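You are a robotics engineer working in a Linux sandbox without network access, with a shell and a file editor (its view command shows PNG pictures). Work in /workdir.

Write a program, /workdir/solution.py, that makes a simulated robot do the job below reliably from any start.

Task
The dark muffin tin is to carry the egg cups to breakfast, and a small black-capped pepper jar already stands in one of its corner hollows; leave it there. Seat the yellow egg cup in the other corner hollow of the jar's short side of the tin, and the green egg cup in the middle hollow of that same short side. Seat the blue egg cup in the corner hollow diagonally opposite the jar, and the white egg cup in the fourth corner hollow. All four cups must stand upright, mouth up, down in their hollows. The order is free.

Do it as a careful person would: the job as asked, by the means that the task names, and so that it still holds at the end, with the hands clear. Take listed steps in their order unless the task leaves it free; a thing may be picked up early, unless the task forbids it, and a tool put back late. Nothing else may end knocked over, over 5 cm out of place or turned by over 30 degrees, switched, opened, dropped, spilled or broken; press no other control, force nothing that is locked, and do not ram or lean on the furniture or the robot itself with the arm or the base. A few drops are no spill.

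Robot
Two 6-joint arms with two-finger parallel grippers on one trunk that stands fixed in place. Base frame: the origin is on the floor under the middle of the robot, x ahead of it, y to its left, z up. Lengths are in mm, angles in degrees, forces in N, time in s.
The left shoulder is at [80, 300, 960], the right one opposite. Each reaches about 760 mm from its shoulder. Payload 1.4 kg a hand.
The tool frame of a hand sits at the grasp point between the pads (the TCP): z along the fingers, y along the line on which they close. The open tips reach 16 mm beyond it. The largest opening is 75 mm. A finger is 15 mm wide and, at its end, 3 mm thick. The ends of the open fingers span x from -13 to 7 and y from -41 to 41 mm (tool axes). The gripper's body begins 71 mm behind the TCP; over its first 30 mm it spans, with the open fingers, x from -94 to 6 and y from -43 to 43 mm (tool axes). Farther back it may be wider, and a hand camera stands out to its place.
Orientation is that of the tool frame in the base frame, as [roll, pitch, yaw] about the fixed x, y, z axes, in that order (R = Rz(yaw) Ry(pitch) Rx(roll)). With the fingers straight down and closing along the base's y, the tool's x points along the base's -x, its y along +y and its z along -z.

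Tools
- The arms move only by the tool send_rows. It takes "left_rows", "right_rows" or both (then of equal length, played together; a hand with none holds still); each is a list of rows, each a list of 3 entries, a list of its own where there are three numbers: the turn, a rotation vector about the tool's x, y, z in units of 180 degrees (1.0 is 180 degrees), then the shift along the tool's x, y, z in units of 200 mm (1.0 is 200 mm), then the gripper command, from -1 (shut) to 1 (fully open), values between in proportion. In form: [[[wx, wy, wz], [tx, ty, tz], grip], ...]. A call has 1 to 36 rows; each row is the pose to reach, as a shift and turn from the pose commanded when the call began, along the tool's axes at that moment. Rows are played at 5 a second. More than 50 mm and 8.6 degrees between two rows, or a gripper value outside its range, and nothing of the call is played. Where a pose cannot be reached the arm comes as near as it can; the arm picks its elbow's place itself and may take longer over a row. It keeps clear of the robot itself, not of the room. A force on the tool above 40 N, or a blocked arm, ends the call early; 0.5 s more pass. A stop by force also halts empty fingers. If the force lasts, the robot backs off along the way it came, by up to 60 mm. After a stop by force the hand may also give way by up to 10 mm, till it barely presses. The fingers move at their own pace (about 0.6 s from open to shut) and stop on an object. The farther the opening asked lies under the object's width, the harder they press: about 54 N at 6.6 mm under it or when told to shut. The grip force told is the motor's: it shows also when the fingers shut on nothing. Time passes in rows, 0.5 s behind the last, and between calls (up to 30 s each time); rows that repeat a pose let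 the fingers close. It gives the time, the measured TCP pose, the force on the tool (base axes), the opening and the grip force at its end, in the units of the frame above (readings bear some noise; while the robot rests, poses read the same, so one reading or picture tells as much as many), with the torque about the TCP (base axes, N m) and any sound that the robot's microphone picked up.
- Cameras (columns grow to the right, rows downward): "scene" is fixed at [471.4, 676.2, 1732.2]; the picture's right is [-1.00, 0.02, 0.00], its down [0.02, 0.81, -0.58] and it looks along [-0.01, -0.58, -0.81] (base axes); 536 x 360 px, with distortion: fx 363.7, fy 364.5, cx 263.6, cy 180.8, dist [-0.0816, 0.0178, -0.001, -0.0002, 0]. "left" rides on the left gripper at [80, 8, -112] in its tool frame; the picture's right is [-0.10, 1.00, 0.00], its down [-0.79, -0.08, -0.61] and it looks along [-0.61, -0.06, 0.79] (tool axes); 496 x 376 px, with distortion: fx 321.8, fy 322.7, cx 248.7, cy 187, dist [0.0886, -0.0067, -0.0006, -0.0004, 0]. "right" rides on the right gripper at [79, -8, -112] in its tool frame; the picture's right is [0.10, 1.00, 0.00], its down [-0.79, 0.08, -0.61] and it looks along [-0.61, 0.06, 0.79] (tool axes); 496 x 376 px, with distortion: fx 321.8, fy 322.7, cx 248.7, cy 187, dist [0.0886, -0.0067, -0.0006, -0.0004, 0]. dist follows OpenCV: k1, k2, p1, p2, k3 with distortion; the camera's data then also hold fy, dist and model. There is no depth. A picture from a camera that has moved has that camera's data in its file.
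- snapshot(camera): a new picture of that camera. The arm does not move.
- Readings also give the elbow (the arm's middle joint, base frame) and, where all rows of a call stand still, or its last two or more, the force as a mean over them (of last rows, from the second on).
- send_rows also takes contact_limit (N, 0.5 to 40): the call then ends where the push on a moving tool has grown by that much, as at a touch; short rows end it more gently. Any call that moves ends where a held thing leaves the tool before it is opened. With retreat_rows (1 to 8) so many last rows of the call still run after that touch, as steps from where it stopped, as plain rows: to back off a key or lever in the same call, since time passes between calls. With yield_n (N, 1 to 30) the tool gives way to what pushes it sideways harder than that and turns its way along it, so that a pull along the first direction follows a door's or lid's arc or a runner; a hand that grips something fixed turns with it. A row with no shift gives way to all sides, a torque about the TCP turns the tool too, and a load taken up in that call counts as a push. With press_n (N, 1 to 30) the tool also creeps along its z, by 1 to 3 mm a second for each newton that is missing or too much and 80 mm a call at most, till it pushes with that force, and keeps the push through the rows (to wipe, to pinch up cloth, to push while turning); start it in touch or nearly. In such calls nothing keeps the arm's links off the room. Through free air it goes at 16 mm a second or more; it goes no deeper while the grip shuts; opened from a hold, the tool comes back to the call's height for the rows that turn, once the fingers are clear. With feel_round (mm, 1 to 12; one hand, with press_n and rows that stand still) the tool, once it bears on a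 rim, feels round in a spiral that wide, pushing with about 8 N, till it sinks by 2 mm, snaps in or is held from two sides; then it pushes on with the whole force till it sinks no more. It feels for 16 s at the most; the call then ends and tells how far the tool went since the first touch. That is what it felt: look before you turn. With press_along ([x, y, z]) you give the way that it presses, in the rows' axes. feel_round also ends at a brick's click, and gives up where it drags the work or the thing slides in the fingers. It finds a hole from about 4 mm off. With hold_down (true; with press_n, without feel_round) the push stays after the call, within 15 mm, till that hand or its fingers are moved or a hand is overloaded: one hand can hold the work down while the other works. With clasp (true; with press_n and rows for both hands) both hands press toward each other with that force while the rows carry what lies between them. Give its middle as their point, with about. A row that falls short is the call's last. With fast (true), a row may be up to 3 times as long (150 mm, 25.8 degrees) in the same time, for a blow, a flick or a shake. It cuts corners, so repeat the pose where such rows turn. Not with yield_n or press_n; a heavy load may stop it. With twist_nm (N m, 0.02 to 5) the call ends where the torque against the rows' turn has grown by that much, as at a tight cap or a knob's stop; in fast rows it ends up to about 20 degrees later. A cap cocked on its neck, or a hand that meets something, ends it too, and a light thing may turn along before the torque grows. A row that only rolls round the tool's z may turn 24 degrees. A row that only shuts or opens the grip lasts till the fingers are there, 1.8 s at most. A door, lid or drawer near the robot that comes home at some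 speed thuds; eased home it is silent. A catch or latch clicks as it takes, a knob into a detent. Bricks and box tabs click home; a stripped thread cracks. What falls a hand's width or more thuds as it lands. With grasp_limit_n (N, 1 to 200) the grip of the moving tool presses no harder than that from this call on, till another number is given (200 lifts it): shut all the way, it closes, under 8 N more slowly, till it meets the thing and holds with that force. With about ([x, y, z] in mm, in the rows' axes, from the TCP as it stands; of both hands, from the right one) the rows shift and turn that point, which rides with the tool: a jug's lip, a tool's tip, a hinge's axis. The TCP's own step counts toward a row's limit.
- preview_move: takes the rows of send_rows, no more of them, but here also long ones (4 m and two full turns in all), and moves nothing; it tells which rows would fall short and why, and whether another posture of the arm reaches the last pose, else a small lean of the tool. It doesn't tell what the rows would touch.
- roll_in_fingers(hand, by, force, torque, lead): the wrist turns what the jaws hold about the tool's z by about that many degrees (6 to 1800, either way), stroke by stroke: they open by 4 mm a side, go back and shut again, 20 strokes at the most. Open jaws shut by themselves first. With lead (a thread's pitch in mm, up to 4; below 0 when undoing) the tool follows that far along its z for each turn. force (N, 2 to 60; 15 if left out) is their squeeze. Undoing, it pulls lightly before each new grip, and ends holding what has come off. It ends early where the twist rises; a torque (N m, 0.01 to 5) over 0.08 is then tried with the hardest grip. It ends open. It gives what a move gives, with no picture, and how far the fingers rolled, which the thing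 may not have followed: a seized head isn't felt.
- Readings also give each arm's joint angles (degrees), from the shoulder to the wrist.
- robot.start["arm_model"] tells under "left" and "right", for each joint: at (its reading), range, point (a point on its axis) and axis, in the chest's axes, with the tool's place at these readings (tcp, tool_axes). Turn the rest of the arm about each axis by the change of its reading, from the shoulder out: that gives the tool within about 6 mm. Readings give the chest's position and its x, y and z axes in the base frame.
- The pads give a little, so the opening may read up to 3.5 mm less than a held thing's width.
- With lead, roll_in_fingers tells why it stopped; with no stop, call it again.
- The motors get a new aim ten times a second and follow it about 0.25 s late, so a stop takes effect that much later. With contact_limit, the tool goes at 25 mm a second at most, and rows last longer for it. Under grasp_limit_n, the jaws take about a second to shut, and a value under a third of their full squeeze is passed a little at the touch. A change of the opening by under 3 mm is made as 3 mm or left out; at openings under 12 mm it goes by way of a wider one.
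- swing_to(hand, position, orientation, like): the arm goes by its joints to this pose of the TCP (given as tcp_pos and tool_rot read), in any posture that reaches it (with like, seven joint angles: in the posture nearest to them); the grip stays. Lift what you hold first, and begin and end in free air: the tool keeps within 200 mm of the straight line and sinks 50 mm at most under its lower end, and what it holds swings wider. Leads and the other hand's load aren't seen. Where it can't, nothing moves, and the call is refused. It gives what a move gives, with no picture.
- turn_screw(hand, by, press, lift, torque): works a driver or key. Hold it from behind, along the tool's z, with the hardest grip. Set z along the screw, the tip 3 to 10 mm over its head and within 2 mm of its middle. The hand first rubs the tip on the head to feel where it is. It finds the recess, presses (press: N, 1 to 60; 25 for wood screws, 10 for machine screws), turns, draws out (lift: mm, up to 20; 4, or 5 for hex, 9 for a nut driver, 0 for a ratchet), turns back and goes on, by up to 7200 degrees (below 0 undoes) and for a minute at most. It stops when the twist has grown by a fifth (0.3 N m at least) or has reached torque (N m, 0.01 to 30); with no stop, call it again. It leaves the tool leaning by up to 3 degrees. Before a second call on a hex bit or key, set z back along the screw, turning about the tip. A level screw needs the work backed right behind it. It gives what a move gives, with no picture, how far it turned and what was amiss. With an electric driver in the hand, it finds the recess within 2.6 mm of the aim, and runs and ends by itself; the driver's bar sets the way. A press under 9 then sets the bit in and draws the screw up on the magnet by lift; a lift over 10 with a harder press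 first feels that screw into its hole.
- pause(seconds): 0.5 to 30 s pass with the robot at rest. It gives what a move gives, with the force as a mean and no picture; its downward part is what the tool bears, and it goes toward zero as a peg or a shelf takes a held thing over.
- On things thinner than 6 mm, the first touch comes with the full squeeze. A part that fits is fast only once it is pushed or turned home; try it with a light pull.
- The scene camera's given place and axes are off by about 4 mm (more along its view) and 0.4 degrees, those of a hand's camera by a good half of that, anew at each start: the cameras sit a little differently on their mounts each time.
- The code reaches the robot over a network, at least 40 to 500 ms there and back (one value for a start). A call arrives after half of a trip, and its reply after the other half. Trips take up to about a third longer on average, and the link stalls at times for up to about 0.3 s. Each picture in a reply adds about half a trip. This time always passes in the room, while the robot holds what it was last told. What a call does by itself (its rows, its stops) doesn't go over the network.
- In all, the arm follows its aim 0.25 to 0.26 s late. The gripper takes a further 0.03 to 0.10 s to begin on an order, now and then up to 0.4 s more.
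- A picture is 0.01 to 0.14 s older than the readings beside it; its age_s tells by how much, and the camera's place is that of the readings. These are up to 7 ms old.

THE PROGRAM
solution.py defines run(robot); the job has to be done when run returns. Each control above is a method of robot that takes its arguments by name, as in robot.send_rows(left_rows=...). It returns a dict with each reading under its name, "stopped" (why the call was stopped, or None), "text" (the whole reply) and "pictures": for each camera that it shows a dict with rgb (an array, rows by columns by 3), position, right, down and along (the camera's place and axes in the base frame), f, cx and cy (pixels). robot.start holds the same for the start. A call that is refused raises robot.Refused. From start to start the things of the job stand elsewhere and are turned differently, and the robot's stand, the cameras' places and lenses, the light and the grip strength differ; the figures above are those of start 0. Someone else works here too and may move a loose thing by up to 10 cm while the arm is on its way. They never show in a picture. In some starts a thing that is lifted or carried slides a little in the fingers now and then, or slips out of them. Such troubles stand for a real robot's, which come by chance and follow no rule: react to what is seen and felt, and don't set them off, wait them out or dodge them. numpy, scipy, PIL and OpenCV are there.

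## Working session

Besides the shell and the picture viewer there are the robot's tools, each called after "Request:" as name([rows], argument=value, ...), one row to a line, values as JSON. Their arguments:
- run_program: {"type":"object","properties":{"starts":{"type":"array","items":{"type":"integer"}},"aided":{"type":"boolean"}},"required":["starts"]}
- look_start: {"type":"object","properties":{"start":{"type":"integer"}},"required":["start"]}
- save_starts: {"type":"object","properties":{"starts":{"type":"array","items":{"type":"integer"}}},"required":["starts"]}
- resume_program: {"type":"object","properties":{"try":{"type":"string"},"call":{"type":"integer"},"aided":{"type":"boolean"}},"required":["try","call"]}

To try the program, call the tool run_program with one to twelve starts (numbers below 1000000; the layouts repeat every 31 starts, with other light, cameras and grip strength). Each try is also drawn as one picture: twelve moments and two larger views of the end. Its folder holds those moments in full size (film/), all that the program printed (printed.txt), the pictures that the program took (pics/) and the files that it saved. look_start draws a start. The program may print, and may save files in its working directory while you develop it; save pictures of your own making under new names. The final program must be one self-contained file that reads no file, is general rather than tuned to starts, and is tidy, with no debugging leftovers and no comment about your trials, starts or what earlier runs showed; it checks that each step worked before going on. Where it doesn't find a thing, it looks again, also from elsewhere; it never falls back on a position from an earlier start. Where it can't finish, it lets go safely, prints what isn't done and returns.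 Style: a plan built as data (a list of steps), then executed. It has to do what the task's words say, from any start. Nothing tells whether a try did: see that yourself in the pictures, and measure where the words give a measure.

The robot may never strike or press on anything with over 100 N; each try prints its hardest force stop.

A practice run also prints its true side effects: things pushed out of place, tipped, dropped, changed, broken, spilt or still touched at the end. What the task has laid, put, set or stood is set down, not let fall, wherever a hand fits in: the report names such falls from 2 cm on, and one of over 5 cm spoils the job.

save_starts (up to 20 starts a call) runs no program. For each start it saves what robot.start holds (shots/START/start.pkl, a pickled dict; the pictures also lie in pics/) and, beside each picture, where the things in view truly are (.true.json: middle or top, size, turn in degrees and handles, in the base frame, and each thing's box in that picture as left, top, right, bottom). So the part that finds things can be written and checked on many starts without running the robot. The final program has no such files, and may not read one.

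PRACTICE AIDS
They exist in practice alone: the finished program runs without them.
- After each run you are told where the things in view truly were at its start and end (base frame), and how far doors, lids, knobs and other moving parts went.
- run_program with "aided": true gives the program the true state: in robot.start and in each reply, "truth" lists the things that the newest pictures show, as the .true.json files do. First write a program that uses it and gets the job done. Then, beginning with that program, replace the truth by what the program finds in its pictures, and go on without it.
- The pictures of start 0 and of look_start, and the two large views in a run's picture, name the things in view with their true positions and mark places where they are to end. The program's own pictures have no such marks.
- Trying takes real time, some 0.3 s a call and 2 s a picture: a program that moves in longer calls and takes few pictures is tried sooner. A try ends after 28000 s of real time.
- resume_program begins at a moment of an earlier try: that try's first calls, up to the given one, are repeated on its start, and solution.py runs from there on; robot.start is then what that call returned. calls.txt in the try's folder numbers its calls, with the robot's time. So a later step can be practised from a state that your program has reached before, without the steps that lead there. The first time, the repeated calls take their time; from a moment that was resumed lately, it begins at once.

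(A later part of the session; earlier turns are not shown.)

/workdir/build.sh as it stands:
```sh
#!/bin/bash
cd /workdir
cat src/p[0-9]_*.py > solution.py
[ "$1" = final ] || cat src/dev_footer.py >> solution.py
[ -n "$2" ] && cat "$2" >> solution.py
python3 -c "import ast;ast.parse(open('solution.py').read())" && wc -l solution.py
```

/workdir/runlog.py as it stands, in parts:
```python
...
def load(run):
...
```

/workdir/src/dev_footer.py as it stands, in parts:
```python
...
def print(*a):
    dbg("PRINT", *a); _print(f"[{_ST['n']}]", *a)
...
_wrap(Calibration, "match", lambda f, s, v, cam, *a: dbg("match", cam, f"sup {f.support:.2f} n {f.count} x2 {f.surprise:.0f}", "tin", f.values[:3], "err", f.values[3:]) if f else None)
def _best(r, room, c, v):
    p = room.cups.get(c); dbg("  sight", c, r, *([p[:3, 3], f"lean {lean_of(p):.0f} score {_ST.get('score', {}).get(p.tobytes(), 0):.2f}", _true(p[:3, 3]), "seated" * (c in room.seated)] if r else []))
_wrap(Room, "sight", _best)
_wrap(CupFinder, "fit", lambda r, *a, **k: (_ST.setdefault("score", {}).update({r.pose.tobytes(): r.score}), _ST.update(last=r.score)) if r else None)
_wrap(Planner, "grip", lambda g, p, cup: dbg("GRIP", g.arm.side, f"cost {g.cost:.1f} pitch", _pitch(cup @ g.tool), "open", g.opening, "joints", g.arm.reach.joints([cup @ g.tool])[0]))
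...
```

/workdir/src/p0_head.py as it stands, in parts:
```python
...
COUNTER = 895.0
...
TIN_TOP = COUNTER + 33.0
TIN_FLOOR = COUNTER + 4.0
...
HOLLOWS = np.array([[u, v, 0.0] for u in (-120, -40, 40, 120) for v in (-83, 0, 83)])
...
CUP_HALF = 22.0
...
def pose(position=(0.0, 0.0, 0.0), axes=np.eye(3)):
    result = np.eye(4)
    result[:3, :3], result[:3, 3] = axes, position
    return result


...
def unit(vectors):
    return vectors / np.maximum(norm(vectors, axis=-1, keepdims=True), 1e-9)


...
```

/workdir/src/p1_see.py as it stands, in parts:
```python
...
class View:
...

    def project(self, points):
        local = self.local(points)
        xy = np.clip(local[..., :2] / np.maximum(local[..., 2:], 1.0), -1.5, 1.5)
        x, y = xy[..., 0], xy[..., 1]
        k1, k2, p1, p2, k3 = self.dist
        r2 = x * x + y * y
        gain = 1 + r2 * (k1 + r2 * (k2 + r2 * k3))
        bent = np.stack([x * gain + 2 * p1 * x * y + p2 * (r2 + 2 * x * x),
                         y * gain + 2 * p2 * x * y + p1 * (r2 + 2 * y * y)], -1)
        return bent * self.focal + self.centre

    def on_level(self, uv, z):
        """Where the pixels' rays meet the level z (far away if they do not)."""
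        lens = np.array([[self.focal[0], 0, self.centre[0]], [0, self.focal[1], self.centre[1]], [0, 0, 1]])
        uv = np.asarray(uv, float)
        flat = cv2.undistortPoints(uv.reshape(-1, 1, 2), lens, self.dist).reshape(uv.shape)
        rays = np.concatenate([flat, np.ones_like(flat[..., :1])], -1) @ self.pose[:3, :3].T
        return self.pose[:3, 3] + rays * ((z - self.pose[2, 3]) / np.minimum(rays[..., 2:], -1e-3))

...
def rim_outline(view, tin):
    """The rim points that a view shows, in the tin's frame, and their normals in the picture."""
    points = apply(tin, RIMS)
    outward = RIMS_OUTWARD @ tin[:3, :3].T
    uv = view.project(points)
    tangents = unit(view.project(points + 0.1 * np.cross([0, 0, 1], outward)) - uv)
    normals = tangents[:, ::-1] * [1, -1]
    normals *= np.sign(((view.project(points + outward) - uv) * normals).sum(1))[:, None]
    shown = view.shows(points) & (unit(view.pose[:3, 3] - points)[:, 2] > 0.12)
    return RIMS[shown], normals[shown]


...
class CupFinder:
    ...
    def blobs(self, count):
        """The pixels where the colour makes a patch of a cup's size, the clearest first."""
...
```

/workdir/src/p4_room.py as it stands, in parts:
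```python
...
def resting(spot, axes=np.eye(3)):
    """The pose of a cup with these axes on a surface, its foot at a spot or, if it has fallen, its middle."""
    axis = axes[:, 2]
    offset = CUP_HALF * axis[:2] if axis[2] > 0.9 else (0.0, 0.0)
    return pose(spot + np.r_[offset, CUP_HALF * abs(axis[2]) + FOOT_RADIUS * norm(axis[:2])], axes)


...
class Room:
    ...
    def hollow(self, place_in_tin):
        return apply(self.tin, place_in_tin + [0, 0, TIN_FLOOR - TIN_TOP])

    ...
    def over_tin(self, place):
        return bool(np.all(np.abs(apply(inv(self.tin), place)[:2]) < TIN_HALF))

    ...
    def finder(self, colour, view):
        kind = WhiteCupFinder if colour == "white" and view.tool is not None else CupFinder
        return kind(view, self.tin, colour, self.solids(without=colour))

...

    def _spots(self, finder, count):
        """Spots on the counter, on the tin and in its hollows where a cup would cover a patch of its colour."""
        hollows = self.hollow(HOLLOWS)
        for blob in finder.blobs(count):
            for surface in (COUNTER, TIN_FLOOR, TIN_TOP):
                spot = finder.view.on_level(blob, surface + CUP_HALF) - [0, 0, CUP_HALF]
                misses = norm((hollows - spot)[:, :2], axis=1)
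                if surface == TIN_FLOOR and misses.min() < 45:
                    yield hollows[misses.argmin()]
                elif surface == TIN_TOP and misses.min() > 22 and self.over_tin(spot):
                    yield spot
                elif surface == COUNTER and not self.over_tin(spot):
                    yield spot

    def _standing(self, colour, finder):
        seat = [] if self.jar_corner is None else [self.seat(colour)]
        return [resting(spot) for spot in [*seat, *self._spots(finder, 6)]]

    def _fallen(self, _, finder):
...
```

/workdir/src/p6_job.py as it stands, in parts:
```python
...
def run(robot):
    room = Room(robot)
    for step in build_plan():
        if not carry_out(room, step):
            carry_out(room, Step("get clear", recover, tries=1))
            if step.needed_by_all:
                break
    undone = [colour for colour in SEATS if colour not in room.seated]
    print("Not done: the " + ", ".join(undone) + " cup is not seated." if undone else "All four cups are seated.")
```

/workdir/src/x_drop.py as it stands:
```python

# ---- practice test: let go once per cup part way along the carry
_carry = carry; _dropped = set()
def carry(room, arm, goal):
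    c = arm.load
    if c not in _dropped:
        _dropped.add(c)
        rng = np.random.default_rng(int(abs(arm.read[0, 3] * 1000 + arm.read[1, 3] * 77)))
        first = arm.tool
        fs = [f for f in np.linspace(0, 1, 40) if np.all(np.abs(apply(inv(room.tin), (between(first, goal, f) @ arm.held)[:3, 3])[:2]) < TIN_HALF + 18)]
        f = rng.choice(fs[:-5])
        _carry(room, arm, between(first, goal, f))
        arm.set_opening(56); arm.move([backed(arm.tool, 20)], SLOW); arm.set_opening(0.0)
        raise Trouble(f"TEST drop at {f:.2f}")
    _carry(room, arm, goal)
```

View /workdir/view/z.png

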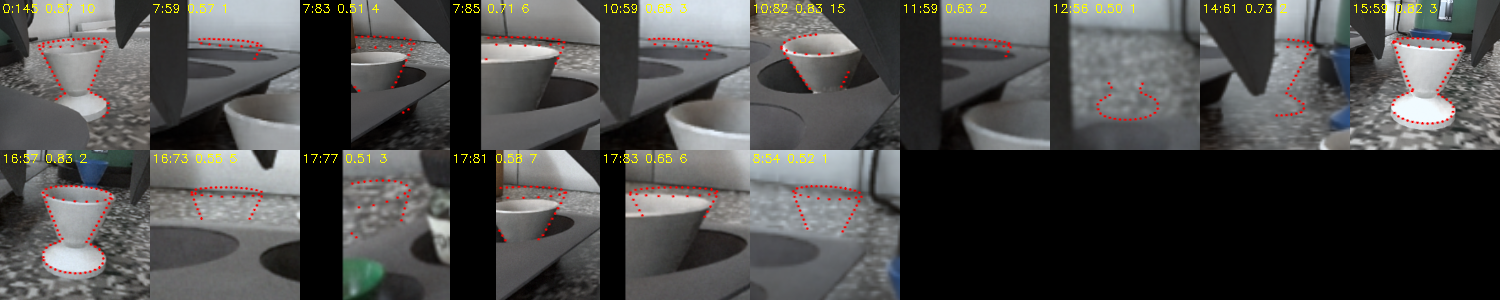

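```bash
cd /workdir && python3 - <<'E'
import re
def sub(f,a,b):
    s=open(f).read(); assert s.count(a)==1,(f,a,s.count(a)); open(f,'w').write(s.replace(a,b))
sub('src/p1_see.py','''    def project(self, points):
        local = self.local(points)
''','''    def steepness(self, points):
        """The sine of the angle at which the camera looks down at the points."""
        return unit(self.pose[:3, 3] - points)[..., 2]

    def project(self, points):
        local = self.local(points)
''')
sub('src/p1_see.py','(unit(view.pose[:3, 3] - points)[:, 2] > 0.12)','(view.steepness(points) > 0.12)')
sub('src/p4_room.py','''    def _spots(self, finder, count):
        """Spots on the counter, on the tin and in its hollows where a cup would cover a patch of its colour."""
        hollows = self.hollow(HOLLOWS)
        for blob in finder.blobs(count):
            for surface in (COUNTER, TIN_FLOOR, TIN_TOP):
                spot = finder.view.on_level(blob, surface + CUP_HALF) - [0, 0, CUP_HALF]
                misses = norm((hollows - spot)[:, :2], axis=1)
                if surface == TIN_FLOOR and misses.min() < 45:
                    yield hollows[misses.argmin()]
                elif surface == TIN_TOP and misses.min() > 22 and self.over_tin(spot):
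                    yield spot
                elif surface == COUNTER and not self.over_tin(spot):
                    yield spot

    def _standing(self, colour, finder):
        seat = [] if self.jar_corner is None else [self.seat(colour)]
        return [resting(spot) for spot in [*seat, *self._spots(finder, 6)]]
''','''    def _spots(self, finder, count, likely=()):
        """Spots on the counter, on the tin and in its hollows where a cup would cover a patch of its colour."""
        hollows, spots = self.hollow(HOLLOWS), list(likely)
        for blob, surface in itertools.product(finder.blobs(count), (COUNTER, TIN_FLOOR, TIN_TOP)):
            spot = finder.view.on_level(blob, surface + CUP_HALF) - [0, 0, CUP_HALF]
            misses = norm((hollows - spot)[:, :2], axis=1)
            if surface == TIN_FLOOR and misses.min() < 45:
                spots.append(hollows[misses.argmin()])
            elif surface == TIN_TOP and misses.min() > 22 and self.over_tin(spot):
                spots.append(spot)
            elif surface == COUNTER and not self.over_tin(spot):
                spots.append(spot)
        return [spot for spot in spots if finder.view.steepness(spot) > 0.3]

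    def _standing(self, colour, finder):
        seat = [] if self.jar_corner is None else [self.seat(colour)]
        return [resting(spot) for spot in self._spots(finder, 6, seat)]
''')
sub('src/p6_job.py','''    print("Not done: the " + ", ".join(undone) + " cup is not seated." if undone else "All four cups are seated.")''',
'''    print("Not done, these cups are not seated: " + ", ".join(undone) if undone else "All four cups are seated.")''')
E
python3 t_det.py white; python3 -c "
import pickle,numpy as np
np.set_printoptions(precision=0,suppress=True)
R=pickle.load(open('det.pkl','rb'))
for r in R:
    if r['false']>.5: print(r['run'],r['n'],r['kind'],'score %.2f false %.2f'%(r['score'],r['false']),r['p'],r['fp'],'%.0f'%r['pitch'])
"; for k in stand tilt lie head; do echo $k; python3 t_fall.py $k 16; done
```

```text
white  scene    n  14 score(0,5,25,50) 0.83 0.85 0.87 0.88 | found 0.83 0.85 0.87 | err(50,90,100) 3.04 4.73 5.21 | false(50,90,100) 0.46 0.50 0.54
white  far      n  10 score(0,5,25,50) 0.94 0.95 0.95 0.96 | found 0.95 0.95 0.96 | err(50,90,100) 1.88 4.01 4.09 | false(50,90,100) 0.30 0.36 0.50
white  near     n  56 score(0,5,25,50) 0.58 0.69 0.84 0.91 | found 0.00 0.00 0.84 | err(50,90,100) 2.96 6.35 9.64 | false(50,90,100) 0.11 0.46 0.83
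white  held     n  51 score(0,5,25,50) 0.60 0.65 0.84 0.87 | found 0.00 0.00 0.00 | err(50,90,100) 2.93 4.96 11.25 | false(50,90,100) 0.00 0.00 0.00
white  fartin   n  21 score(0,5,25,50) 0.91 0.91 0.93 0.94 | found 0.00 0.92 0.94 | err(50,90,100) 3.12 4.85 14.96 | false(50,90,100) 0.25 0.44 0.83
white  neartin  n  37 score(0,5,25,50) 0.50 0.76 0.87 0.91 | found 0.00 0.00 0.84 | err(50,90,100) 4.49 5.79 7.02 | false(50,90,100) 0.08 0.36 0.58
008_start0 145 near score 0.69 false 0.57 [502. -48. 917.] [494. -41. 924.] 52
008_start7 83 neartin score 0.87 false 0.51 [ 643. -140.  921.] [ 612. -168.  940.] 39
009_start10 82 fartin score 0.91 false 0.83 [ 648. -138.  921.] [ 657. -129.  918.] 34
009_start12 3 scene score 0.86 false 0.50 [ 467. -289.  917.] [ 757. -394.  918.] -1
009_start12 56 far score 0.96 false 0.50 [ 464. -290.  917.] [ 690. -186.  954.] 16
009_start15 59 near score 0.91 false 0.82 [ 471. -303.  917.] [ 483. -301.  916.] 48
009_start16 3 scene score 0.86 false 0.54 [ 461. -311.  917.] [721. 274. 917.] -1
009_start16 57 near score 0.95 false 0.83 [ 462. -302.  917.] [ 474. -302.  915.] 45
009_start17 77 fartin score 0.95 false 0.51 [ 652. -141.  921.] [650. 182. 919.] 25
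009_start17 81 neartin score 0.80 false 0.58 [ 651. -142.  921.] [ 620. -165.  940.] 48
stand
16 of 16
tilt
7 s29 white  [ 643. -140.  928.] h2 lean54: FAIL no hand can take the cup as it lies 7s
9 s13 blue   [643. -60. 928.] h258 lean50: FAIL no hand can take the cup as it lies 8s
10 s24 blue   [ 643. -110.  928.] h54 lean52: FAIL no hand can take the cup as it lies 8s
11 s4 yellow [643. -30. 928.] h224 lean58: FAIL no hand can take the cup as it lies 9s
12 of 16
lie
0 s26 white  [643. -60. 919.] h293 lean90: FAIL no hand can take the cup as it lies 8s
1 s14 white  [477. -90. 919.] h298 lean90: FAIL no hand can take the cup as it lies 8s
2 s25 green  [560.  70. 919.] h20 lean90: FAIL no hand can take the cup as it lies 8s
3 s25 yellow [560.  70. 919.] h344 lean90: FAIL no hand can take the cup as it lies 8s
4 s22 blue   [477. -60. 919.] h289 lean90: FAIL no hand can take the cup as it lies 9s
5 s20 blue   [560. -90. 919.] h360 lean90: FAIL no hand can take the cup as it lies 9s
6 s13 white  [560. -60. 919.] h355 lean90: FAIL no hand can take the cup as it lies 8s
7 s29 white  [ 643. -140.  919.] h2 lean90: FAIL no hand can take the cup as it lies 8s
8 s22 green  [560.  20. 919.] h158 lean90: FAIL no hand can take the cup as it lies 8s
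9 s13 blue   [643. -60. 919.] h258 lean90: FAIL no hand can take the cup as it lies 9s
10 s24 blue   [ 643. -110.  919.] h54 lean90: FAIL no hand can take the cup as it lies 8s
11 s4 yellow [643. -30. 919.] h224 lean90: FAIL no hand can take the cup as it lies 8s
12 s18 green  [593.  70. 919.] h241 lean90: FAIL no hand can take the cup as it lies 8s
14 s4 blue   [ 560. -110.  919.] h231 lean90: FAIL no hand can take the cup as it lies 8s
15 s28 white  [477. -60. 919.] h259 lean90: FAIL no hand can take the cup as it lies 8s
1 of 16
head
16 of 16
```

```bash
cd /workdir && ./build.sh dev src/x_drop.py
```

```text
1624 solution.py
```

Request:
run_program(starts=[0,18,19,20], aided=true)

```text
start 0: the program ran to its end; ended at 18 s after 7 calls; force stops 0; side effects: none; picture: runs/011_start0/film.png
truly, at the start (base frame, mm): egg cup middle [503.0, -50.0, 917.0], turned -158.0 degrees; muffin tin top [643.0, 60.0, 899.0], turned -90.0 degrees; egg cup middle [693.0, 395.0, 917.0], turned -11.0 degrees; muffin tin top [560.0, 300.0, 899.0], turned -90.0 degrees; egg cup middle [520.0, 430.0, 917.0], turned -79.0 degrees; muffin tin top [477.0, 300.0, 899.0], turned -90.0 degrees; egg cup middle [630.0, -43.0, 917.0], turned -53.0 degrees; muffin tin top [477.0, 60.0, 899.0], turned -90.0 degrees; probe thermometer middle [502.0, -381.0, 904.0], turned -160.0 degrees; muffin tin middle [560.0, 180.0, 911.0], turned -90.0 degrees; top cutlery drawer middle [595.0, 375.0, 796.0], slid to 0.0 (shut 0.0, open 410.0); top utensil drawer middle [595.0, -205.0, 796.0], slid to 0.0 (shut 0.0, open 410.0); pepper jar middle [643.0, 300.0, 941.0], turned -90.0 degrees; middle cutlery drawer middle [570.0, 375.0, 588.0], slid to 0.0 (shut 0.0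, open 410.0); middle utensil drawer middle [570.0, -205.0, 588.0], slid to 0.0 (shut 0.0, open 410.0); kettle switch middle [703.0, -138.0, 933.0], turned to 0.0 degrees (shut 0.0, open 14.0)
truly, at the end (base frame, mm): egg cup middle [503.0, -50.0, 917.0], turned -158.0 degrees; muffin tin top [643.0, 60.0, 899.0], turned -90.0 degrees; egg cup middle [693.0, 395.0, 917.0], turned -11.0 degrees; muffin tin top [560.0, 300.0, 899.0], turned -90.0 degrees; egg cup middle [520.0, 430.0, 917.0], turned -79.0 degrees; muffin tin top [477.0, 300.0, 899.0], turned -90.0 degrees; egg cup middle [630.0, -43.0, 917.0], turned -53.0 degrees; muffin tin top [477.0, 60.0, 899.0], turned -90.0 degrees; thermometer button middle [466.0, -282.0, 917.0], slid to -0.0 (shut 0.0, open 5.0); probe thermometer middle [502.0, -381.0, 904.0], turned -160.0 degrees; cooker front left knob middle [380.0, -570.0, 857.0], turned to 180.0 degrees (shut 180.0, open 0.0); pepper jar middle [643.0, 300.0, 941.0], turned -90.0 degrees; muffin tin middle [560.0, 180.0, 911.0], turned -90.0 degrees; top cutlery drawer middle [595.0, 375.0, 796.0], slid to 0.0 (shut 0.0, open 410.0); cooker back left knob middle [380.0, -674.0, 857.0], turned to 180.0 degrees (shut 180.0, open 0.0); cooker back right knob middle [380.0, -777.0, 857.0], turned to 180.0 degrees (shut 180.0, open 0.0)
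truly, parts that move: top cutlery drawer slides from 0 (shut) to 410 (open) mm: 0 at the start, 0 to 0 on the way, 0 at the end; top utensil drawer slides from 0 (shut) to 410 (open) mm: 0 at the start, 0 to 0 on the way, 0 at the end; middle cutlery drawer slides from 0 (shut) to 410 (open) mm: 0 at the start, 0 to 0 on the way, 0 at the end; middle utensil drawer slides from 0 (shut) to 410 (open) mm: 0 at the start, 0 to 0 on the way, 0 at the end; kettle switch turns from 0 (shut) to 14 (open) degrees: 0 at the start, 0 to 0 on the way, 0 at the end; cooker back right knob turns from 180 (shut) to 0 (open) degrees: 180 at the start, 180 to 180 on the way, 180 at the end; cooker front left knob turns from 180 (shut) to 0 (open) degrees: 180 at the start, 180 to 180 on the way, 180 at the end; cooker back left knob turns from 180 (shut) to 0 (open) degrees: 180 at the start, 180 to 180 on the way, 180 at the end
Traceback (most recent call last):
  File "solution.py", line 1604, in run
    try: _run(_Rec(robot))
         ~~~~^^^^^^^^^^^^^
  File "solution.py", line 1545, in run
    if not carry_out(room, step):
           ~~~~~~~~~^^^^^^^^^^^^
  File "solution.py", line 1535, in carry_out
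    step.action(room, *step.arguments)
    ~~~~~~~~~~~^^^^^^^^^^^^^^^^^^^^^^^
  File "solution.py", line 1461, in seat_cup
    looker = locate(room, colour)
  File "solution.py", line 1342, in locate
    room.sight_loose_cups(view)
    ~~~~~~~~~~~~~~~~~~~~~^^^^^^
  File "solution.py", line 1029, in sight_loose_cups
    self.sight(colour, view, least=0.7)
    ~~~~~~~~~~^^^^^^^^^^^^^^^^^^^^^^^^^
  File "solution.py", line 1575, in g
    r = f(*a, **k); after(r, *a, **k); return r
                    ~~~~~^^^^^^^^^^^^
TypeError: _best() got an unexpected keyword argument 'least'

start 18: the program ran to its end; ended at 29 s after 7 calls; force stops 0; side effects: none; picture: runs/011_start18/film.png
truly, at the start (base frame, mm): egg cup middle [379.0, -187.0, 917.0], turned 93.0 degrees; muffin tin top [593.0, -90.0, 899.0], turned -90.0 degrees; egg cup middle [607.0, 269.0, 917.0], turned -162.0 degrees; muffin tin top [510.0, 150.0, 899.0], turned -90.0 degrees; egg cup middle [417.0, 271.0, 917.0], turned 79.0 degrees; muffin tin top [427.0, 150.0, 899.0], turned -90.0 degrees; egg cup middle [575.0, -192.0, 917.0], turned 83.0 degrees; muffin tin top [427.0, -90.0, 899.0], turned -90.0 degrees; thermometer button middle [416.0, -432.0, 917.0], slid to -0.0 (shut 0.0, open 5.0); probe thermometer middle [452.0, -531.0, 904.0], turned -160.0 degrees; top utensil drawer middle [545.0, -355.0, 796.0], slid to 0.0 (shut 0.0, open 410.0); top cutlery drawer middle [545.0, 225.0, 796.0], slid to 0.0 (shut 0.0, open 410.0); middle utensil drawer middle [520.0, -355.0, 588.0], slid to 0.0 (shut 0.0, open 410.0); kettle switch middle [653.0, -288.0, 933.0], turned to 0.0 degrees (shut 0.0, open 14.0); pepper jar middle [593.0, 150.0, 941.0], turned -90.0 degrees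; middle cutlery drawer middle [520.0, 225.0, 588.0], slid to 0.0 (shut 0.0, open 410.0)
truly, at the end (base frame, mm): egg cup middle [379.0, -187.0, 917.0], turned 93.0 degrees; muffin tin top [593.0, -90.0, 899.0], turned -90.0 degrees; egg cup middle [607.0, 269.0, 917.0], turned -162.0 degrees; muffin tin top [510.0, 150.0, 899.0], turned -90.0 degrees; egg cup middle [417.0, 271.0, 917.0], turned 79.0 degrees; muffin tin top [427.0, 150.0, 899.0], turned -90.0 degrees; egg cup middle [575.0, -192.0, 917.0], turned 83.0 degrees; muffin tin top [427.0, -90.0, 899.0], turned -90.0 degrees; thermometer button middle [416.0, -432.0, 917.0], slid to -0.0 (shut 0.0, open 5.0); probe thermometer middle [452.0, -531.0, 904.0], turned -160.0 degrees; pepper jar middle [593.0, 150.0, 941.0], turned -90.0 degrees; top cutlery drawer middle [545.0, 225.0, 796.0], slid to 0.0 (shut 0.0, open 410.0); muffin tin middle [510.0, 30.0, 911.0], turned -90.0 degrees; top utensil drawer middle [545.0, -355.0, 796.0], slid to 0.0 (shut 0.0, open 410.0); cooker front left knob middle [330.0, -720.0, 857.0], turned to 180.0 degrees (shut 180.0, open 0.0); kettle switch middle [653.0, -288.0, 933.0], turned to 0.0 degrees (shut 0.0, open 14.0)
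truly, parts that move: thermometer button slides from 0 (shut) to 5 (open) mm: -0 at the start, -0 to -0 on the way, -0 at the end; top utensil drawer slides from 0 (shut) to 410 (open) mm: 0 at the start, 0 to 0 on the way, 0 at the end; top cutlery drawer slides from 0 (shut) to 410 (open) mm: 0 at the start, 0 to 0 on the way, 0 at the end; middle utensil drawer slides from 0 (shut) to 410 (open) mm: 0 at the start, 0 to 0 on the way, 0 at the end; kettle switch turns from 0 (shut) to 14 (open) degrees: 0 at the start, 0 to 0 on the way, 0 at the end; middle cutlery drawer slides from 0 (shut) to 410 (open) mm: 0 at the start, 0 to 0 on the way, 0 at the end; cooker front left knob turns from 180 (shut) to 0 (open) degrees: 180 at the start, 180 to 180 on the way, 180 at the end
Traceback (most recent call last):
  File "solution.py", line 1604, in run
    try: _run(_Rec(robot))
         ~~~~^^^^^^^^^^^^^
  File "solution.py", line 1545, in run
    if not carry_out(room, step):
           ~~~~~~~~~^^^^^^^^^^^^
  File "solution.py", line 1535, in carry_out
    step.action(room, *step.arguments)
    ~~~~~~~~~~~^^^^^^^^^^^^^^^^^^^^^^^
  File "solution.py", line 1461, in seat_cup
    looker = locate(room, colour)
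  File "solution.py", line 1342, in locate
    room.sight_loose_cups(view)
    ~~~~~~~~~~~~~~~~~~~~~^^^^^^
  File "solution.py", line 1029, in sight_loose_cups
    self.sight(colour, view, least=0.7)
    ~~~~~~~~~~^^^^^^^^^^^^^^^^^^^^^^^^^
  File "solution.py", line 1575, in g
    r = f(*a, **k); after(r, *a, **k); return r
                    ~~~~~^^^^^^^^^^^^
TypeError: _best() got an unexpected keyword argument 'least'

start 19: the program ran to its end; ended at 17 s after 7 calls; force stops 0; side effects: none; picture: runs/011_start19/film.png
truly, at the start (base frame, mm): egg cup middle [445.0, -241.0, 917.0], turned 133.0 degrees; muffin tin top [643.0, -140.0, 899.0], turned -90.0 degrees; egg cup middle [512.0, 202.0, 917.0], turned 12.0 degrees; muffin tin top [560.0, 100.0, 899.0], turned -90.0 degrees; egg cup middle [435.0, 198.0, 917.0], turned 88.0 degrees; muffin tin top [477.0, 100.0, 899.0], turned -90.0 degrees; egg cup middle [622.0, -242.0, 917.0], turned -65.0 degrees; muffin tin top [477.0, -140.0, 899.0], turned -90.0 degrees; probe thermometer middle [502.0, -581.0, 904.0], turned -160.0 degrees; top utensil drawer middle [595.0, -405.0, 796.0], slid to 0.0 (shut 0.0, open 410.0); top cutlery drawer middle [595.0, 175.0, 796.0], slid to 0.0 (shut 0.0, open 410.0); muffin tin middle [560.0, -20.0, 911.0], turned -90.0 degrees; pepper jar middle [643.0, 100.0, 941.0], turned -90.0 degrees; kettle switch middle [703.0, -338.0, 933.0], turned to 0.0 degrees (shut 0.0, open 14.0); middle utensil drawer middle [570.0, -405.0, 588.0], slid to 0.0 (shut 0.0, open 410.0); middle cutlery drawer middle [570.0, 175.0, 588.0], slid to 0.0 (shut 0.0, open 410.0)
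truly, at the end (base frame, mm): egg cup middle [445.0, -241.0, 917.0], turned 133.0 degrees; muffin tin top [643.0, -140.0, 899.0], turned -90.0 degrees; egg cup middle [512.0, 202.0, 917.0], turned 12.0 degrees; muffin tin top [560.0, 100.0, 899.0], turned -90.0 degrees; egg cup middle [435.0, 198.0, 917.0], turned 88.0 degrees; muffin tin top [477.0, 100.0, 899.0], turned -90.0 degrees; egg cup middle [622.0, -242.0, 917.0], turned -65.0 degrees; muffin tin top [477.0, -140.0, 899.0], turned -90.0 degrees; thermometer button middle [466.0, -482.0, 917.0], slid to -0.0 (shut 0.0, open 5.0); probe thermometer middle [502.0, -581.0, 904.0], turned -160.0 degrees; pepper jar middle [643.0, 100.0, 941.0], turned -90.0 degrees; muffin tin middle [560.0, -20.0, 911.0], turned -90.0 degrees; top cutlery drawer middle [595.0, 175.0, 796.0], slid to 0.0 (shut 0.0, open 410.0); top utensil drawer middle [595.0, -405.0, 796.0], slid to 0.0 (shut 0.0, open 410.0); cooker front left knob middle [380.0, -770.0, 857.0], turned to 180.0 degrees (shut 180.0, open 0.0)
truly, parts that move: top utensil drawer slides from 0 (shut) to 410 (open) mm: 0 at the start, 0 to 0 on the way, 0 at the end; top cutlery drawer slides from 0 (shut) to 410 (open) mm: 0 at the start, 0 to 0 on the way, 0 at the end; kettle switch turns from 0 (shut) to 14 (open) degrees: 0 at the start, 0 to 0 on the way, 0 at the end; middle utensil drawer slides from 0 (shut) to 410 (open) mm: 0 at the start, 0 to 0 on the way, 0 at the end; middle cutlery drawer slides from 0 (shut) to 410 (open) mm: 0 at the start, 0 to 0 on the way, 0 at the end; cooker front left knob turns from 180 (shut) to 0 (open) degrees: 180 at the start, 180 to 180 on the way, 180 at the end; thermometer button slides from 0 (shut) to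 5 (open) mm: -0 at the start, -0 to -0 on the way, -0 at the end
Traceback (most recent call last):
  File "solution.py", line 1604, in run
    try: _run(_Rec(robot))
         ~~~~^^^^^^^^^^^^^
  File "solution.py", line 1545, in run
    if not carry_out(room, step):
           ~~~~~~~~~^^^^^^^^^^^^
  File "solution.py", line 1535, in carry_out
    step.action(room, *step.arguments)
    ~~~~~~~~~~~^^^^^^^^^^^^^^^^^^^^^^^
  File "solution.py", line 1461, in seat_cup
    looker = locate(room, colour)
  File "solution.py", line 1342, in locate
    room.sight_loose_cups(view)
    ~~~~~~~~~~~~~~~~~~~~~^^^^^^
  File "solution.py", line 1029, in sight_loose_cups
    self.sight(colour, view, least=0.7)
    ~~~~~~~~~~^^^^^^^^^^^^^^^^^^^^^^^^^
  File "solution.py", line 1575, in g
    r = f(*a, **k); after(r, *a, **k); return r
                    ~~~~~^^^^^^^^^^^^
TypeError: _best() got an unexpected keyword argument 'least'

start 20: the program ran to its end; ended at 16 s after 7 calls; force stops 0; side effects: none; picture: runs/011_start20/film.png
truly, at the start (base frame, mm): egg cup middle [500.0, -220.0, 917.0], turned -90.0 degrees; muffin tin top [643.0, -90.0, 899.0], turned -90.0 degrees; egg cup middle [590.0, 289.0, 917.0], turned 71.0 degrees; muffin tin top [560.0, 150.0, 899.0], turned -90.0 degrees; egg cup middle [517.0, 272.0, 917.0], turned 140.0 degrees; muffin tin top [477.0, 150.0, 899.0], turned -90.0 degrees; egg cup middle [577.0, -219.0, 917.0], turned 20.0 degrees; probe thermometer middle [502.0, -531.0, 904.0], turned -160.0 degrees; top utensil drawer middle [595.0, -355.0, 796.0], slid to 0.0 (shut 0.0, open 410.0); top cutlery drawer middle [595.0, 225.0, 796.0], slid to 0.0 (shut 0.0, open 410.0); muffin tin middle [560.0, 30.0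, 911.0], turned -90.0 degrees; pepper jar middle [643.0, 150.0, 941.0], turned -90.0 degrees; kettle switch middle [703.0, -288.0, 933.0], turned to 0.0 degrees (shut 0.0, open 14.0); middle utensil drawer middle [570.0, -355.0, 588.0], slid to 0.0 (shut 0.0, open 410.0); middle cutlery drawer middle [570.0, 225.0, 588.0], slid to 0.0 (shut 0.0, open 410.0)
truly, at the end (base frame, mm): egg cup middle [500.0, -220.0, 917.0], turned -90.0 degrees; muffin tin top [643.0, -90.0, 899.0], turned -90.0 degrees; egg cup middle [590.0, 289.0, 917.0], turned 71.0 degrees; muffin tin top [560.0, 150.0, 899.0], turned -90.0 degrees; egg cup middle [517.0, 272.0, 917.0], turned 140.0 degrees; muffin tin top [477.0, 150.0, 899.0], turned -90.0 degrees; egg cup middle [577.0, -219.0, 917.0], turned 20.0 degrees; thermometer button middle [466.0, -432.0, 917.0], slid to -0.0 (shut 0.0, open 5.0); probe thermometer middle [502.0, -531.0, 904.0], turned -160.0 degrees; pepper jar middle [643.0, 150.0, 941.0], turned -90.0 degrees; top cutlery drawer middle [595.0, 225.0, 796.0], slid to 0.0 (shut 0.0, open 410.0); muffin tin middle [560.0, 30.0, 911.0], turned -90.0 degrees; cooker front left knob middle [380.0, -720.0, 857.0], turned to 180.0 degrees (shut 180.0, open 0.0); top utensil drawer middle [595.0, -355.0, 796.0], slid to 0.0 (shut 0.0, open 410.0)
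truly, parts that move: top utensil drawer slides from 0 (shut) to 410 (open) mm: 0 at the start, 0 to 0 on the way, 0 at the end; top cutlery drawer slides from 0 (shut) to 410 (open) mm: 0 at the start, 0 to 0 on the way, 0 at the end; kettle switch turns from 0 (shut) to 14 (open) degrees: 0 at the start, 0 to 0 on the way, 0 at the end; middle utensil drawer slides from 0 (shut) to 410 (open) mm: 0 at the start, 0 to 0 on the way, 0 at the end; middle cutlery drawer slides from 0 (shut) to 410 (open) mm: 0 at the start, 0 to 0 on the way, 0 at the end; cooker front left knob turns from 180 (shut) to 0 (open) degrees: 180 at the start, 180 to 180 on the way, 180 at the end; compost bucket handle turns from 0 (shut) to 170 (open) degrees: -0 at the start, -0 to -0 on the way, -0 at the end; thermometer button slides from 0 (shut) to 5 (open) mm: -0 at the start, -0 to -0 on the way, -0 at the end
Traceback (most recent call last):
  File "solution.py", line 1604, in run
    try: _run(_Rec(robot))
         ~~~~^^^^^^^^^^^^^
  File "solution.py", line 1545, in run
    if not carry_out(room, step):
           ~~~~~~~~~^^^^^^^^^^^^
  File "solution.py", line 1535, in carry_out
    step.action(room, *step.arguments)
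    ~~~~~~~~~~~^^^^^^^^^^^^^^^^^^^^^^^
  File "solution.py", line 1461, in seat_cup
    looker = locate(room, colour)
  File "solution.py", line 1342, in locate
    room.sight_loose_cups(view)
    ~~~~~~~~~~~~~~~~~~~~~^^^^^^
  File "solution.py", line 1029, in sight_loose_cups
    self.sight(colour, view, least=0.7)
    ~~~~~~~~~~^^^^^^^^^^^^^^^^^^^^^^^^^
  File "solution.py", line 1575, in g
    r = f(*a, **k); after(r, *a, **k); return r
                    ~~~~~^^^^^^^^^^^^
TypeError: _best() got an unexpected keyword argument 'least'
```

```bash
cd /workdir && sed -i 's/def _best(r, room, c, v):/def _best(r, room, c, v, **k):/' src/dev_footer.py && python3 - <<'E'
s=open('/workdir/src/dev_footer.py').read()
s=s.replace('''score {_ST.get('score', {}).get(p.tobytes(), 0):.2f}''','''score {_ST.get('score', {}).get(p[:3, 3].tobytes(), _ST.get('top', 0)):.2f}''')
s=s.replace('''{r.pose.tobytes(): r.score}), _ST.update(last=r.score))''','''{r.pose[:3, 3].tobytes(): r.score}), _ST.update(last=r.score, top=r.score))''')
open('/workdir/src/dev_footer.py','w').write(s)
E
./build.sh dev src/x_drop.py
```

```text
1624 solution.py
```

Request:
run_program(starts=[0,18,19,20], aided=true)

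```text
start 0: the program ran to its end; ended at 376 s after 182 calls; force stops 0; side effects: none; picture: runs/012_start0/film.png
truly, at the start (base frame, mm): egg cup middle [503.0, -50.0, 917.0], turned -158.0 degrees; muffin tin top [643.0, 60.0, 899.0], turned -90.0 degrees; egg cup middle [693.0, 395.0, 917.0], turned -11.0 degrees; muffin tin top [560.0, 300.0, 899.0], turned -90.0 degrees; egg cup middle [520.0, 430.0, 917.0], turned -79.0 degrees; muffin tin top [477.0, 300.0, 899.0], turned -90.0 degrees; egg cup middle [630.0, -43.0, 917.0], turned -53.0 degrees; muffin tin top [477.0, 60.0, 899.0], turned -90.0 degrees; probe thermometer middle [502.0, -381.0, 904.0], turned -160.0 degrees; muffin tin middle [560.0, 180.0, 911.0], turned -90.0 degrees; top cutlery drawer middle [595.0, 375.0, 796.0], slid to 0.0 (shut 0.0, open 410.0); top utensil drawer middle [595.0, -205.0, 796.0], slid to 0.0 (shut 0.0, open 410.0); pepper jar middle [643.0, 300.0, 941.0], turned -90.0 degrees; middle cutlery drawer middle [570.0, 375.0, 588.0], slid to 0.0 (shut 0.0, open 410.0); middle utensil drawer middle [570.0, -205.0, 588.0], slid to 0.0 (shut 0.0, open 410.0); kettle switch middle [703.0, -138.0, 933.0], turned to 0.0 degrees (shut 0.0, open 14.0)
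truly, at the end (base frame, mm): egg cup middle [646.0, 59.0, 921.0], turned -138.0 degrees; muffin tin top [645.0, 60.0, 899.0], turned -90.0 degrees; egg cup middle [561.0, 298.0, 921.0], turned 7.0 degrees; muffin tin top [560.0, 300.0, 899.0], turned -90.0 degrees; egg cup middle [477.0, 297.0, 921.0], turned -4.0 degrees; muffin tin top [477.0, 299.0, 899.0], turned -90.0 degrees; egg cup middle [479.0, 59.0, 921.0], turned 9.0 degrees; muffin tin top [478.0, 59.0, 899.0], turned -90.0 degrees; thermometer button middle [466.0, -282.0, 917.0], slid to -0.0 (shut 0.0, open 5.0); probe thermometer middle [502.0, -381.0, 904.0], turned -160.0 degrees; cooker front left knob middle [380.0, -570.0, 857.0], turned to 180.0 degrees (shut 180.0, open 0.0); cooker back left knob middle [380.0, -674.0, 857.0], turned to 180.0 degrees (shut 180.0, open 0.0); muffin tin middle [561.0, 180.0, 911.0], turned -90.0 degrees; pepper jar middle [643.0, 299.0, 941.0], turned -89.0 degrees; top cutlery drawer middle [595.0, 375.0, 796.0], slid to 0.0 (shut 0.0, open 410.0); cooker back right knob middle [380.0, -777.0, 857.0], turned to 180.0 degrees (shut 180.0, open 0.0)
truly, parts that move: top cutlery drawer slides from 0 (shut) to 410 (open) mm: 0 at the start, 0 to 0 on the way, 0 at the end; top utensil drawer slides from 0 (shut) to 410 (open) mm: 0 at the start, 0 to 0 on the way, 0 at the end; middle cutlery drawer slides from 0 (shut) to 410 (open) mm: 0 at the start, 0 to 0 on the way, 0 at the end; middle utensil drawer slides from 0 (shut) to 410 (open) mm: 0 at the start, 0 to 0 on the way, 0 at the end; kettle switch turns from 0 (shut) to 14 (open) degrees: 0 at the start, 0 to 0 on the way, 0 at the end; cooker back right knob turns from 180 (shut) to 0 (open) degrees: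 180 at the start, 180 to 180 on the way, 180 at the end; cooker front left knob turns from 180 (shut) to 0 (open) degrees: 180 at the start, 180 to 180 on the way, 180 at the end; cooker back left knob turns from 180 (shut) to 0 (open) degrees: 180 at the start, 180 to 180 on the way, 180 at the end
[10] seat the yellow cup: the yellow cup is out of sight
[27] seat the yellow cup: TEST drop at 0.85
[67] seat the green cup: TEST drop at 0.51
[71] seat the green cup: no hand can take the cup as it lies
[73] seat the green cup: no hand can take the cup as it lies
[112] seat the white cup: TEST drop at 0.74
[153] seat the blue cup: TEST drop at 0.79
[182] All four cups are seated.

start 18: the program ran to its end; ended at 418 s after 204 calls; force stops 0; side effects: none; picture: runs/012_start18/film.png
truly, at the start (base frame, mm): egg cup middle [379.0, -187.0, 917.0], turned 93.0 degrees; muffin tin top [593.0, -90.0, 899.0], turned -90.0 degrees; egg cup middle [607.0, 269.0, 917.0], turned -162.0 degrees; muffin tin top [510.0, 150.0, 899.0], turned -90.0 degrees; egg cup middle [417.0, 271.0, 917.0], turned 79.0 degrees; muffin tin top [427.0, 150.0, 899.0], turned -90.0 degrees; egg cup middle [575.0, -192.0, 917.0], turned 83.0 degrees; muffin tin top [427.0, -90.0, 899.0], turned -90.0 degrees; thermometer button middle [416.0, -432.0, 917.0], slid to -0.0 (shut 0.0, open 5.0); probe thermometer middle [452.0, -531.0, 904.0], turned -160.0 degrees; top utensil drawer middle [545.0, -355.0, 796.0], slid to 0.0 (shut 0.0, open 410.0); top cutlery drawer middle [545.0, 225.0, 796.0], slid to 0.0 (shut 0.0, open 410.0); middle utensil drawer middle [520.0, -355.0, 588.0], slid to 0.0 (shut 0.0, open 410.0); kettle switch middle [653.0, -288.0, 933.0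], turned to 0.0 degrees (shut 0.0, open 14.0); pepper jar middle [593.0, 150.0, 941.0], turned -90.0 degrees; middle cutlery drawer middle [520.0, 225.0, 588.0], slid to 0.0 (shut 0.0, open 410.0)
truly, at the end (base frame, mm): egg cup middle [594.0, -90.0, 921.0], turned -125.0 degrees; muffin tin top [594.0, -90.0, 899.0], turned -90.0 degrees; egg cup middle [511.0, 148.0, 921.0], turned -92.0 degrees; muffin tin top [510.0, 150.0, 899.0], turned -90.0 degrees; egg cup middle [427.0, 149.0, 921.0], turned 63.0 degrees; muffin tin top [427.0, 150.0, 899.0], turned -90.0 degrees; egg cup middle [427.0, -90.0, 921.0], turned 95.0 degrees; muffin tin top [427.0, -90.0, 899.0], turned -90.0 degrees; thermometer button middle [416.0, -432.0, 917.0], slid to -0.0 (shut 0.0, open 5.0); probe thermometer middle [452.0, -531.0, 904.0], turned -160.0 degrees; top utensil drawer middle [545.0, -355.0, 796.0], slid to 0.0 (shut 0.0, open 410.0); cooker front left knob middle [330.0, -720.0, 857.0], turned to 180.0 degrees (shut 180.0, open 0.0); top cutlery drawer middle [545.0, 225.0, 796.0], slid to 0.0 (shut 0.0, open 410.0); kettle switch middle [653.0, -288.0, 933.0], turned to 0.0 degrees (shut 0.0, open 14.0); pepper jar middle [593.0, 150.0, 941.0], turned -90.0 degrees
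truly, parts that move: thermometer button slides from 0 (shut) to 5 (open) mm: -0 at the start, -0 to -0 on the way, -0 at the end; top utensil drawer slides from 0 (shut) to 410 (open) mm: 0 at the start, 0 to 0 on the way, 0 at the end; top cutlery drawer slides from 0 (shut) to 410 (open) mm: 0 at the start, 0 to 0 on the way, 0 at the end; middle utensil drawer slides from 0 (shut) to 410 (open) mm: 0 at the start, 0 to 0 on the way, 0 at the end; kettle switch turns from 0 (shut) to 14 (open) degrees: 0 at the start, 0 to 0 on the way, 0 at the end; middle cutlery drawer slides from 0 (shut) to 410 (open) mm: 0 at the start, 0 to 0 on the way, 0 at the end; compost bucket handle turns from 0 (shut) to 170 (open) degrees: -0 at the start, -0 to -0 on the way, -0 at the end; kettle lid turns from 0 (shut) to 82 (open) degrees: -0 at the start, -0 to -0 on the way, -0 at the end
[21] seat the yellow cup: TEST drop at 0.72
[63] seat the green cup: TEST drop at 0.87
[125] seat the white cup: TEST drop at 0.41
[133] seat the white cup: the white cup is not as it was
[174] seat the blue cup: TEST drop at 0.77
[204] All four cups are seated.

start 19: the program ran to its end; ended at 322 s after 196 calls; force stops 0; side effects: none; picture: runs/012_start19/film.png
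truly, at the start (base frame, mm): egg cup middle [445.0, -241.0, 917.0], turned 133.0 degrees; muffin tin top [643.0, -140.0, 899.0], turned -90.0 degrees; egg cup middle [512.0, 202.0, 917.0], turned 12.0 degrees; muffin tin top [560.0, 100.0, 899.0], turned -90.0 degrees; egg cup middle [435.0, 198.0, 917.0], turned 88.0 degrees; muffin tin top [477.0, 100.0, 899.0], turned -90.0 degrees; egg cup middle [622.0, -242.0, 917.0], turned -65.0 degrees; muffin tin top [477.0, -140.0, 899.0], turned -90.0 degrees; probe thermometer middle [502.0, -581.0, 904.0], turned -160.0 degrees; top utensil drawer middle [595.0, -405.0, 796.0], slid to 0.0 (shut 0.0, open 410.0); top cutlery drawer middle [595.0, 175.0, 796.0], slid to 0.0 (shut 0.0, open 410.0); muffin tin middle [560.0, -20.0, 911.0], turned -90.0 degrees; pepper jar middle [643.0, 100.0, 941.0], turned -90.0 degrees; kettle switch middle [703.0, -338.0, 933.0], turned to 0.0 degrees (shut 0.0, open 14.0); middle utensil drawer middle [570.0, -405.0, 588.0], slid to 0.0 (shut 0.0, open 410.0); middle cutlery drawer middle [570.0, 175.0, 588.0], slid to 0.0 (shut 0.0, open 410.0)
truly, at the end (base frame, mm): egg cup middle [644.0, -139.0, 921.0], turned 162.0 degrees; muffin tin top [643.0, -140.0, 899.0], turned -90.0 degrees; egg cup middle [558.0, 101.0, 921.0], turned 5.0 degrees; muffin tin top [560.0, 100.0, 899.0], turned -90.0 degrees; egg cup middle [476.0, 101.0, 921.0], turned 82.0 degrees; muffin tin top [477.0, 100.0, 899.0], turned -90.0 degrees; egg cup middle [475.0, -139.0, 921.0], turned 164.0 degrees; muffin tin top [477.0, -140.0, 899.0], turned -90.0 degrees; thermometer button middle [466.0, -482.0, 917.0], slid to -0.0 (shut 0.0, open 5.0); probe thermometer middle [502.0, -581.0, 904.0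], turned -160.0 degrees; top utensil drawer middle [595.0, -405.0, 796.0], slid to 0.0 (shut 0.0, open 410.0); cooker front left knob middle [380.0, -770.0, 857.0], turned to 180.0 degrees (shut 180.0, open 0.0)
truly, parts that move: top utensil drawer slides from 0 (shut) to 410 (open) mm: 0 at the start, 0 to 0 on the way, 0 at the end; top cutlery drawer slides from 0 (shut) to 410 (open) mm: 0 at the start, 0 to 0 on the way, 0 at the end; kettle switch turns from 0 (shut) to 14 (open) degrees: 0 at the start, 0 to 0 on the way, 0 at the end; middle utensil drawer slides from 0 (shut) to 410 (open) mm: 0 at the start, 0 to 0 on the way, 0 at the end; middle cutlery drawer slides from 0 (shut) to 410 (open) mm: 0 at the start, 0 to 0 on the way, 0 at the end; cooker front left knob turns from 180 (shut) to 0 (open) degrees: 180 at the start, 180 to 180 on the way, 180 at the end; thermometer button slides from 0 (shut) to 5 (open) mm: -0 at the start, -0 to -0 on the way, -0 at the end; kettle lid turns from 0 (shut) to 82 (open) degrees: -0 at the start, -0 to -0 on the way, -0 at the end
[23] seat the yellow cup: TEST drop at 0.74
[60] seat the green cup: TEST drop at 0.69
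[99] seat the white cup: TEST drop at 0.51
[141] seat the blue cup: TEST drop at 0.33
[196] All four cups are seated.

start 20: the program ran to its end; ended at 276 s after 175 calls; force stops 0; side effects: none; picture: runs/012_start20/film.png
truly, at the start (base frame, mm): egg cup middle [500.0, -220.0, 917.0], turned -90.0 degrees; muffin tin top [643.0, -90.0, 899.0], turned -90.0 degrees; egg cup middle [590.0, 289.0, 917.0], turned 71.0 degrees; muffin tin top [560.0, 150.0, 899.0], turned -90.0 degrees; egg cup middle [517.0, 272.0, 917.0], turned 140.0 degrees; muffin tin top [477.0, 150.0, 899.0], turned -90.0 degrees; egg cup middle [577.0, -219.0, 917.0], turned 20.0 degrees; probe thermometer middle [502.0, -531.0, 904.0], turned -160.0 degrees; top utensil drawer middle [595.0, -355.0, 796.0], slid to 0.0 (shut 0.0, open 410.0); top cutlery drawer middle [595.0, 225.0, 796.0], slid to 0.0 (shut 0.0, open 410.0); muffin tin middle [560.0, 30.0, 911.0], turned -90.0 degrees; pepper jar middle [643.0, 150.0, 941.0], turned -90.0 degrees; kettle switch middle [703.0, -288.0, 933.0], turned to 0.0 degrees (shut 0.0, open 14.0); middle utensil drawer middle [570.0, -355.0, 588.0], slid to 0.0 (shut 0.0, open 410.0); middle cutlery drawer middle [570.0, 225.0, 588.0], slid to 0.0 (shut 0.0, open 410.0)
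truly, at the end (base frame, mm): egg cup middle [646.0, -90.0, 921.0], turned -81.0 degrees; muffin tin top [643.0, -90.0, 899.0], turned -90.0 degrees; egg cup middle [559.0, 150.0, 921.0], turned 47.0 degrees; muffin tin top [560.0, 150.0, 899.0], turned -90.0 degrees; egg cup middle [476.0, 149.0, 921.0], turned 125.0 degrees; muffin tin top [477.0, 150.0, 899.0], turned -90.0 degrees; egg cup middle [475.0, -90.0, 921.0], turned 177.0 degrees; muffin tin top [477.0, -90.0, 899.0], turned -90.0 degrees; thermometer button middle [466.0, -432.0, 917.0], slid to -0.0 (shut 0.0, open 5.0); probe thermometer middle [502.0, -531.0, 904.0], turned -160.0 degrees; cooker front left knob middle [380.0, -720.0, 857.0], turned to 180.0 degrees (shut 180.0, open 0.0); top utensil drawer middle [595.0, -355.0, 796.0], slid to 0.0 (shut 0.0, open 410.0); top cutlery drawer middle [595.0, 225.0, 796.0], slid to 0.0 (shut 0.0, open 410.0)
truly, parts that move: top utensil drawer slides from 0 (shut) to 410 (open) mm: 0 at the start, 0 to 0 on the way, 0 at the end; top cutlery drawer slides from 0 (shut) to 410 (open) mm: 0 at the start, 0 to 0 on the way, 0 at the end; kettle switch turns from 0 (shut) to 14 (open) degrees: 0 at the start, 0 to 0 on the way, 0 at the end; middle utensil drawer slides from 0 (shut) to 410 (open) mm: 0 at the start, 0 to 0 on the way, 0 at the end; middle cutlery drawer slides from 0 (shut) to 410 (open) mm: 0 at the start, 0 to 0 on the way, 0 at the end; cooker front left knob turns from 180 (shut) to 0 (open) degrees: 180 at the start, 180 to 180 on the way, 180 at the end; compost bucket handle turns from 0 (shut) to 170 (open) degrees: -0 at the start, -0 to -0 on the way, -0 at the end; thermometer button slides from 0 (shut) to 5 (open) mm: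 -0 at the start, -0 to -0 on the way, -0 at the end
[21] seat the yellow cup: TEST drop at 0.67
[61] seat the green cup: TEST drop at 0.67
[101] seat the white cup: TEST drop at 0.77
[128] seat the blue cup: the blue cup is not as it was
[143] seat the blue cup: TEST drop at 0.36
[175] All four cups are seated.
```

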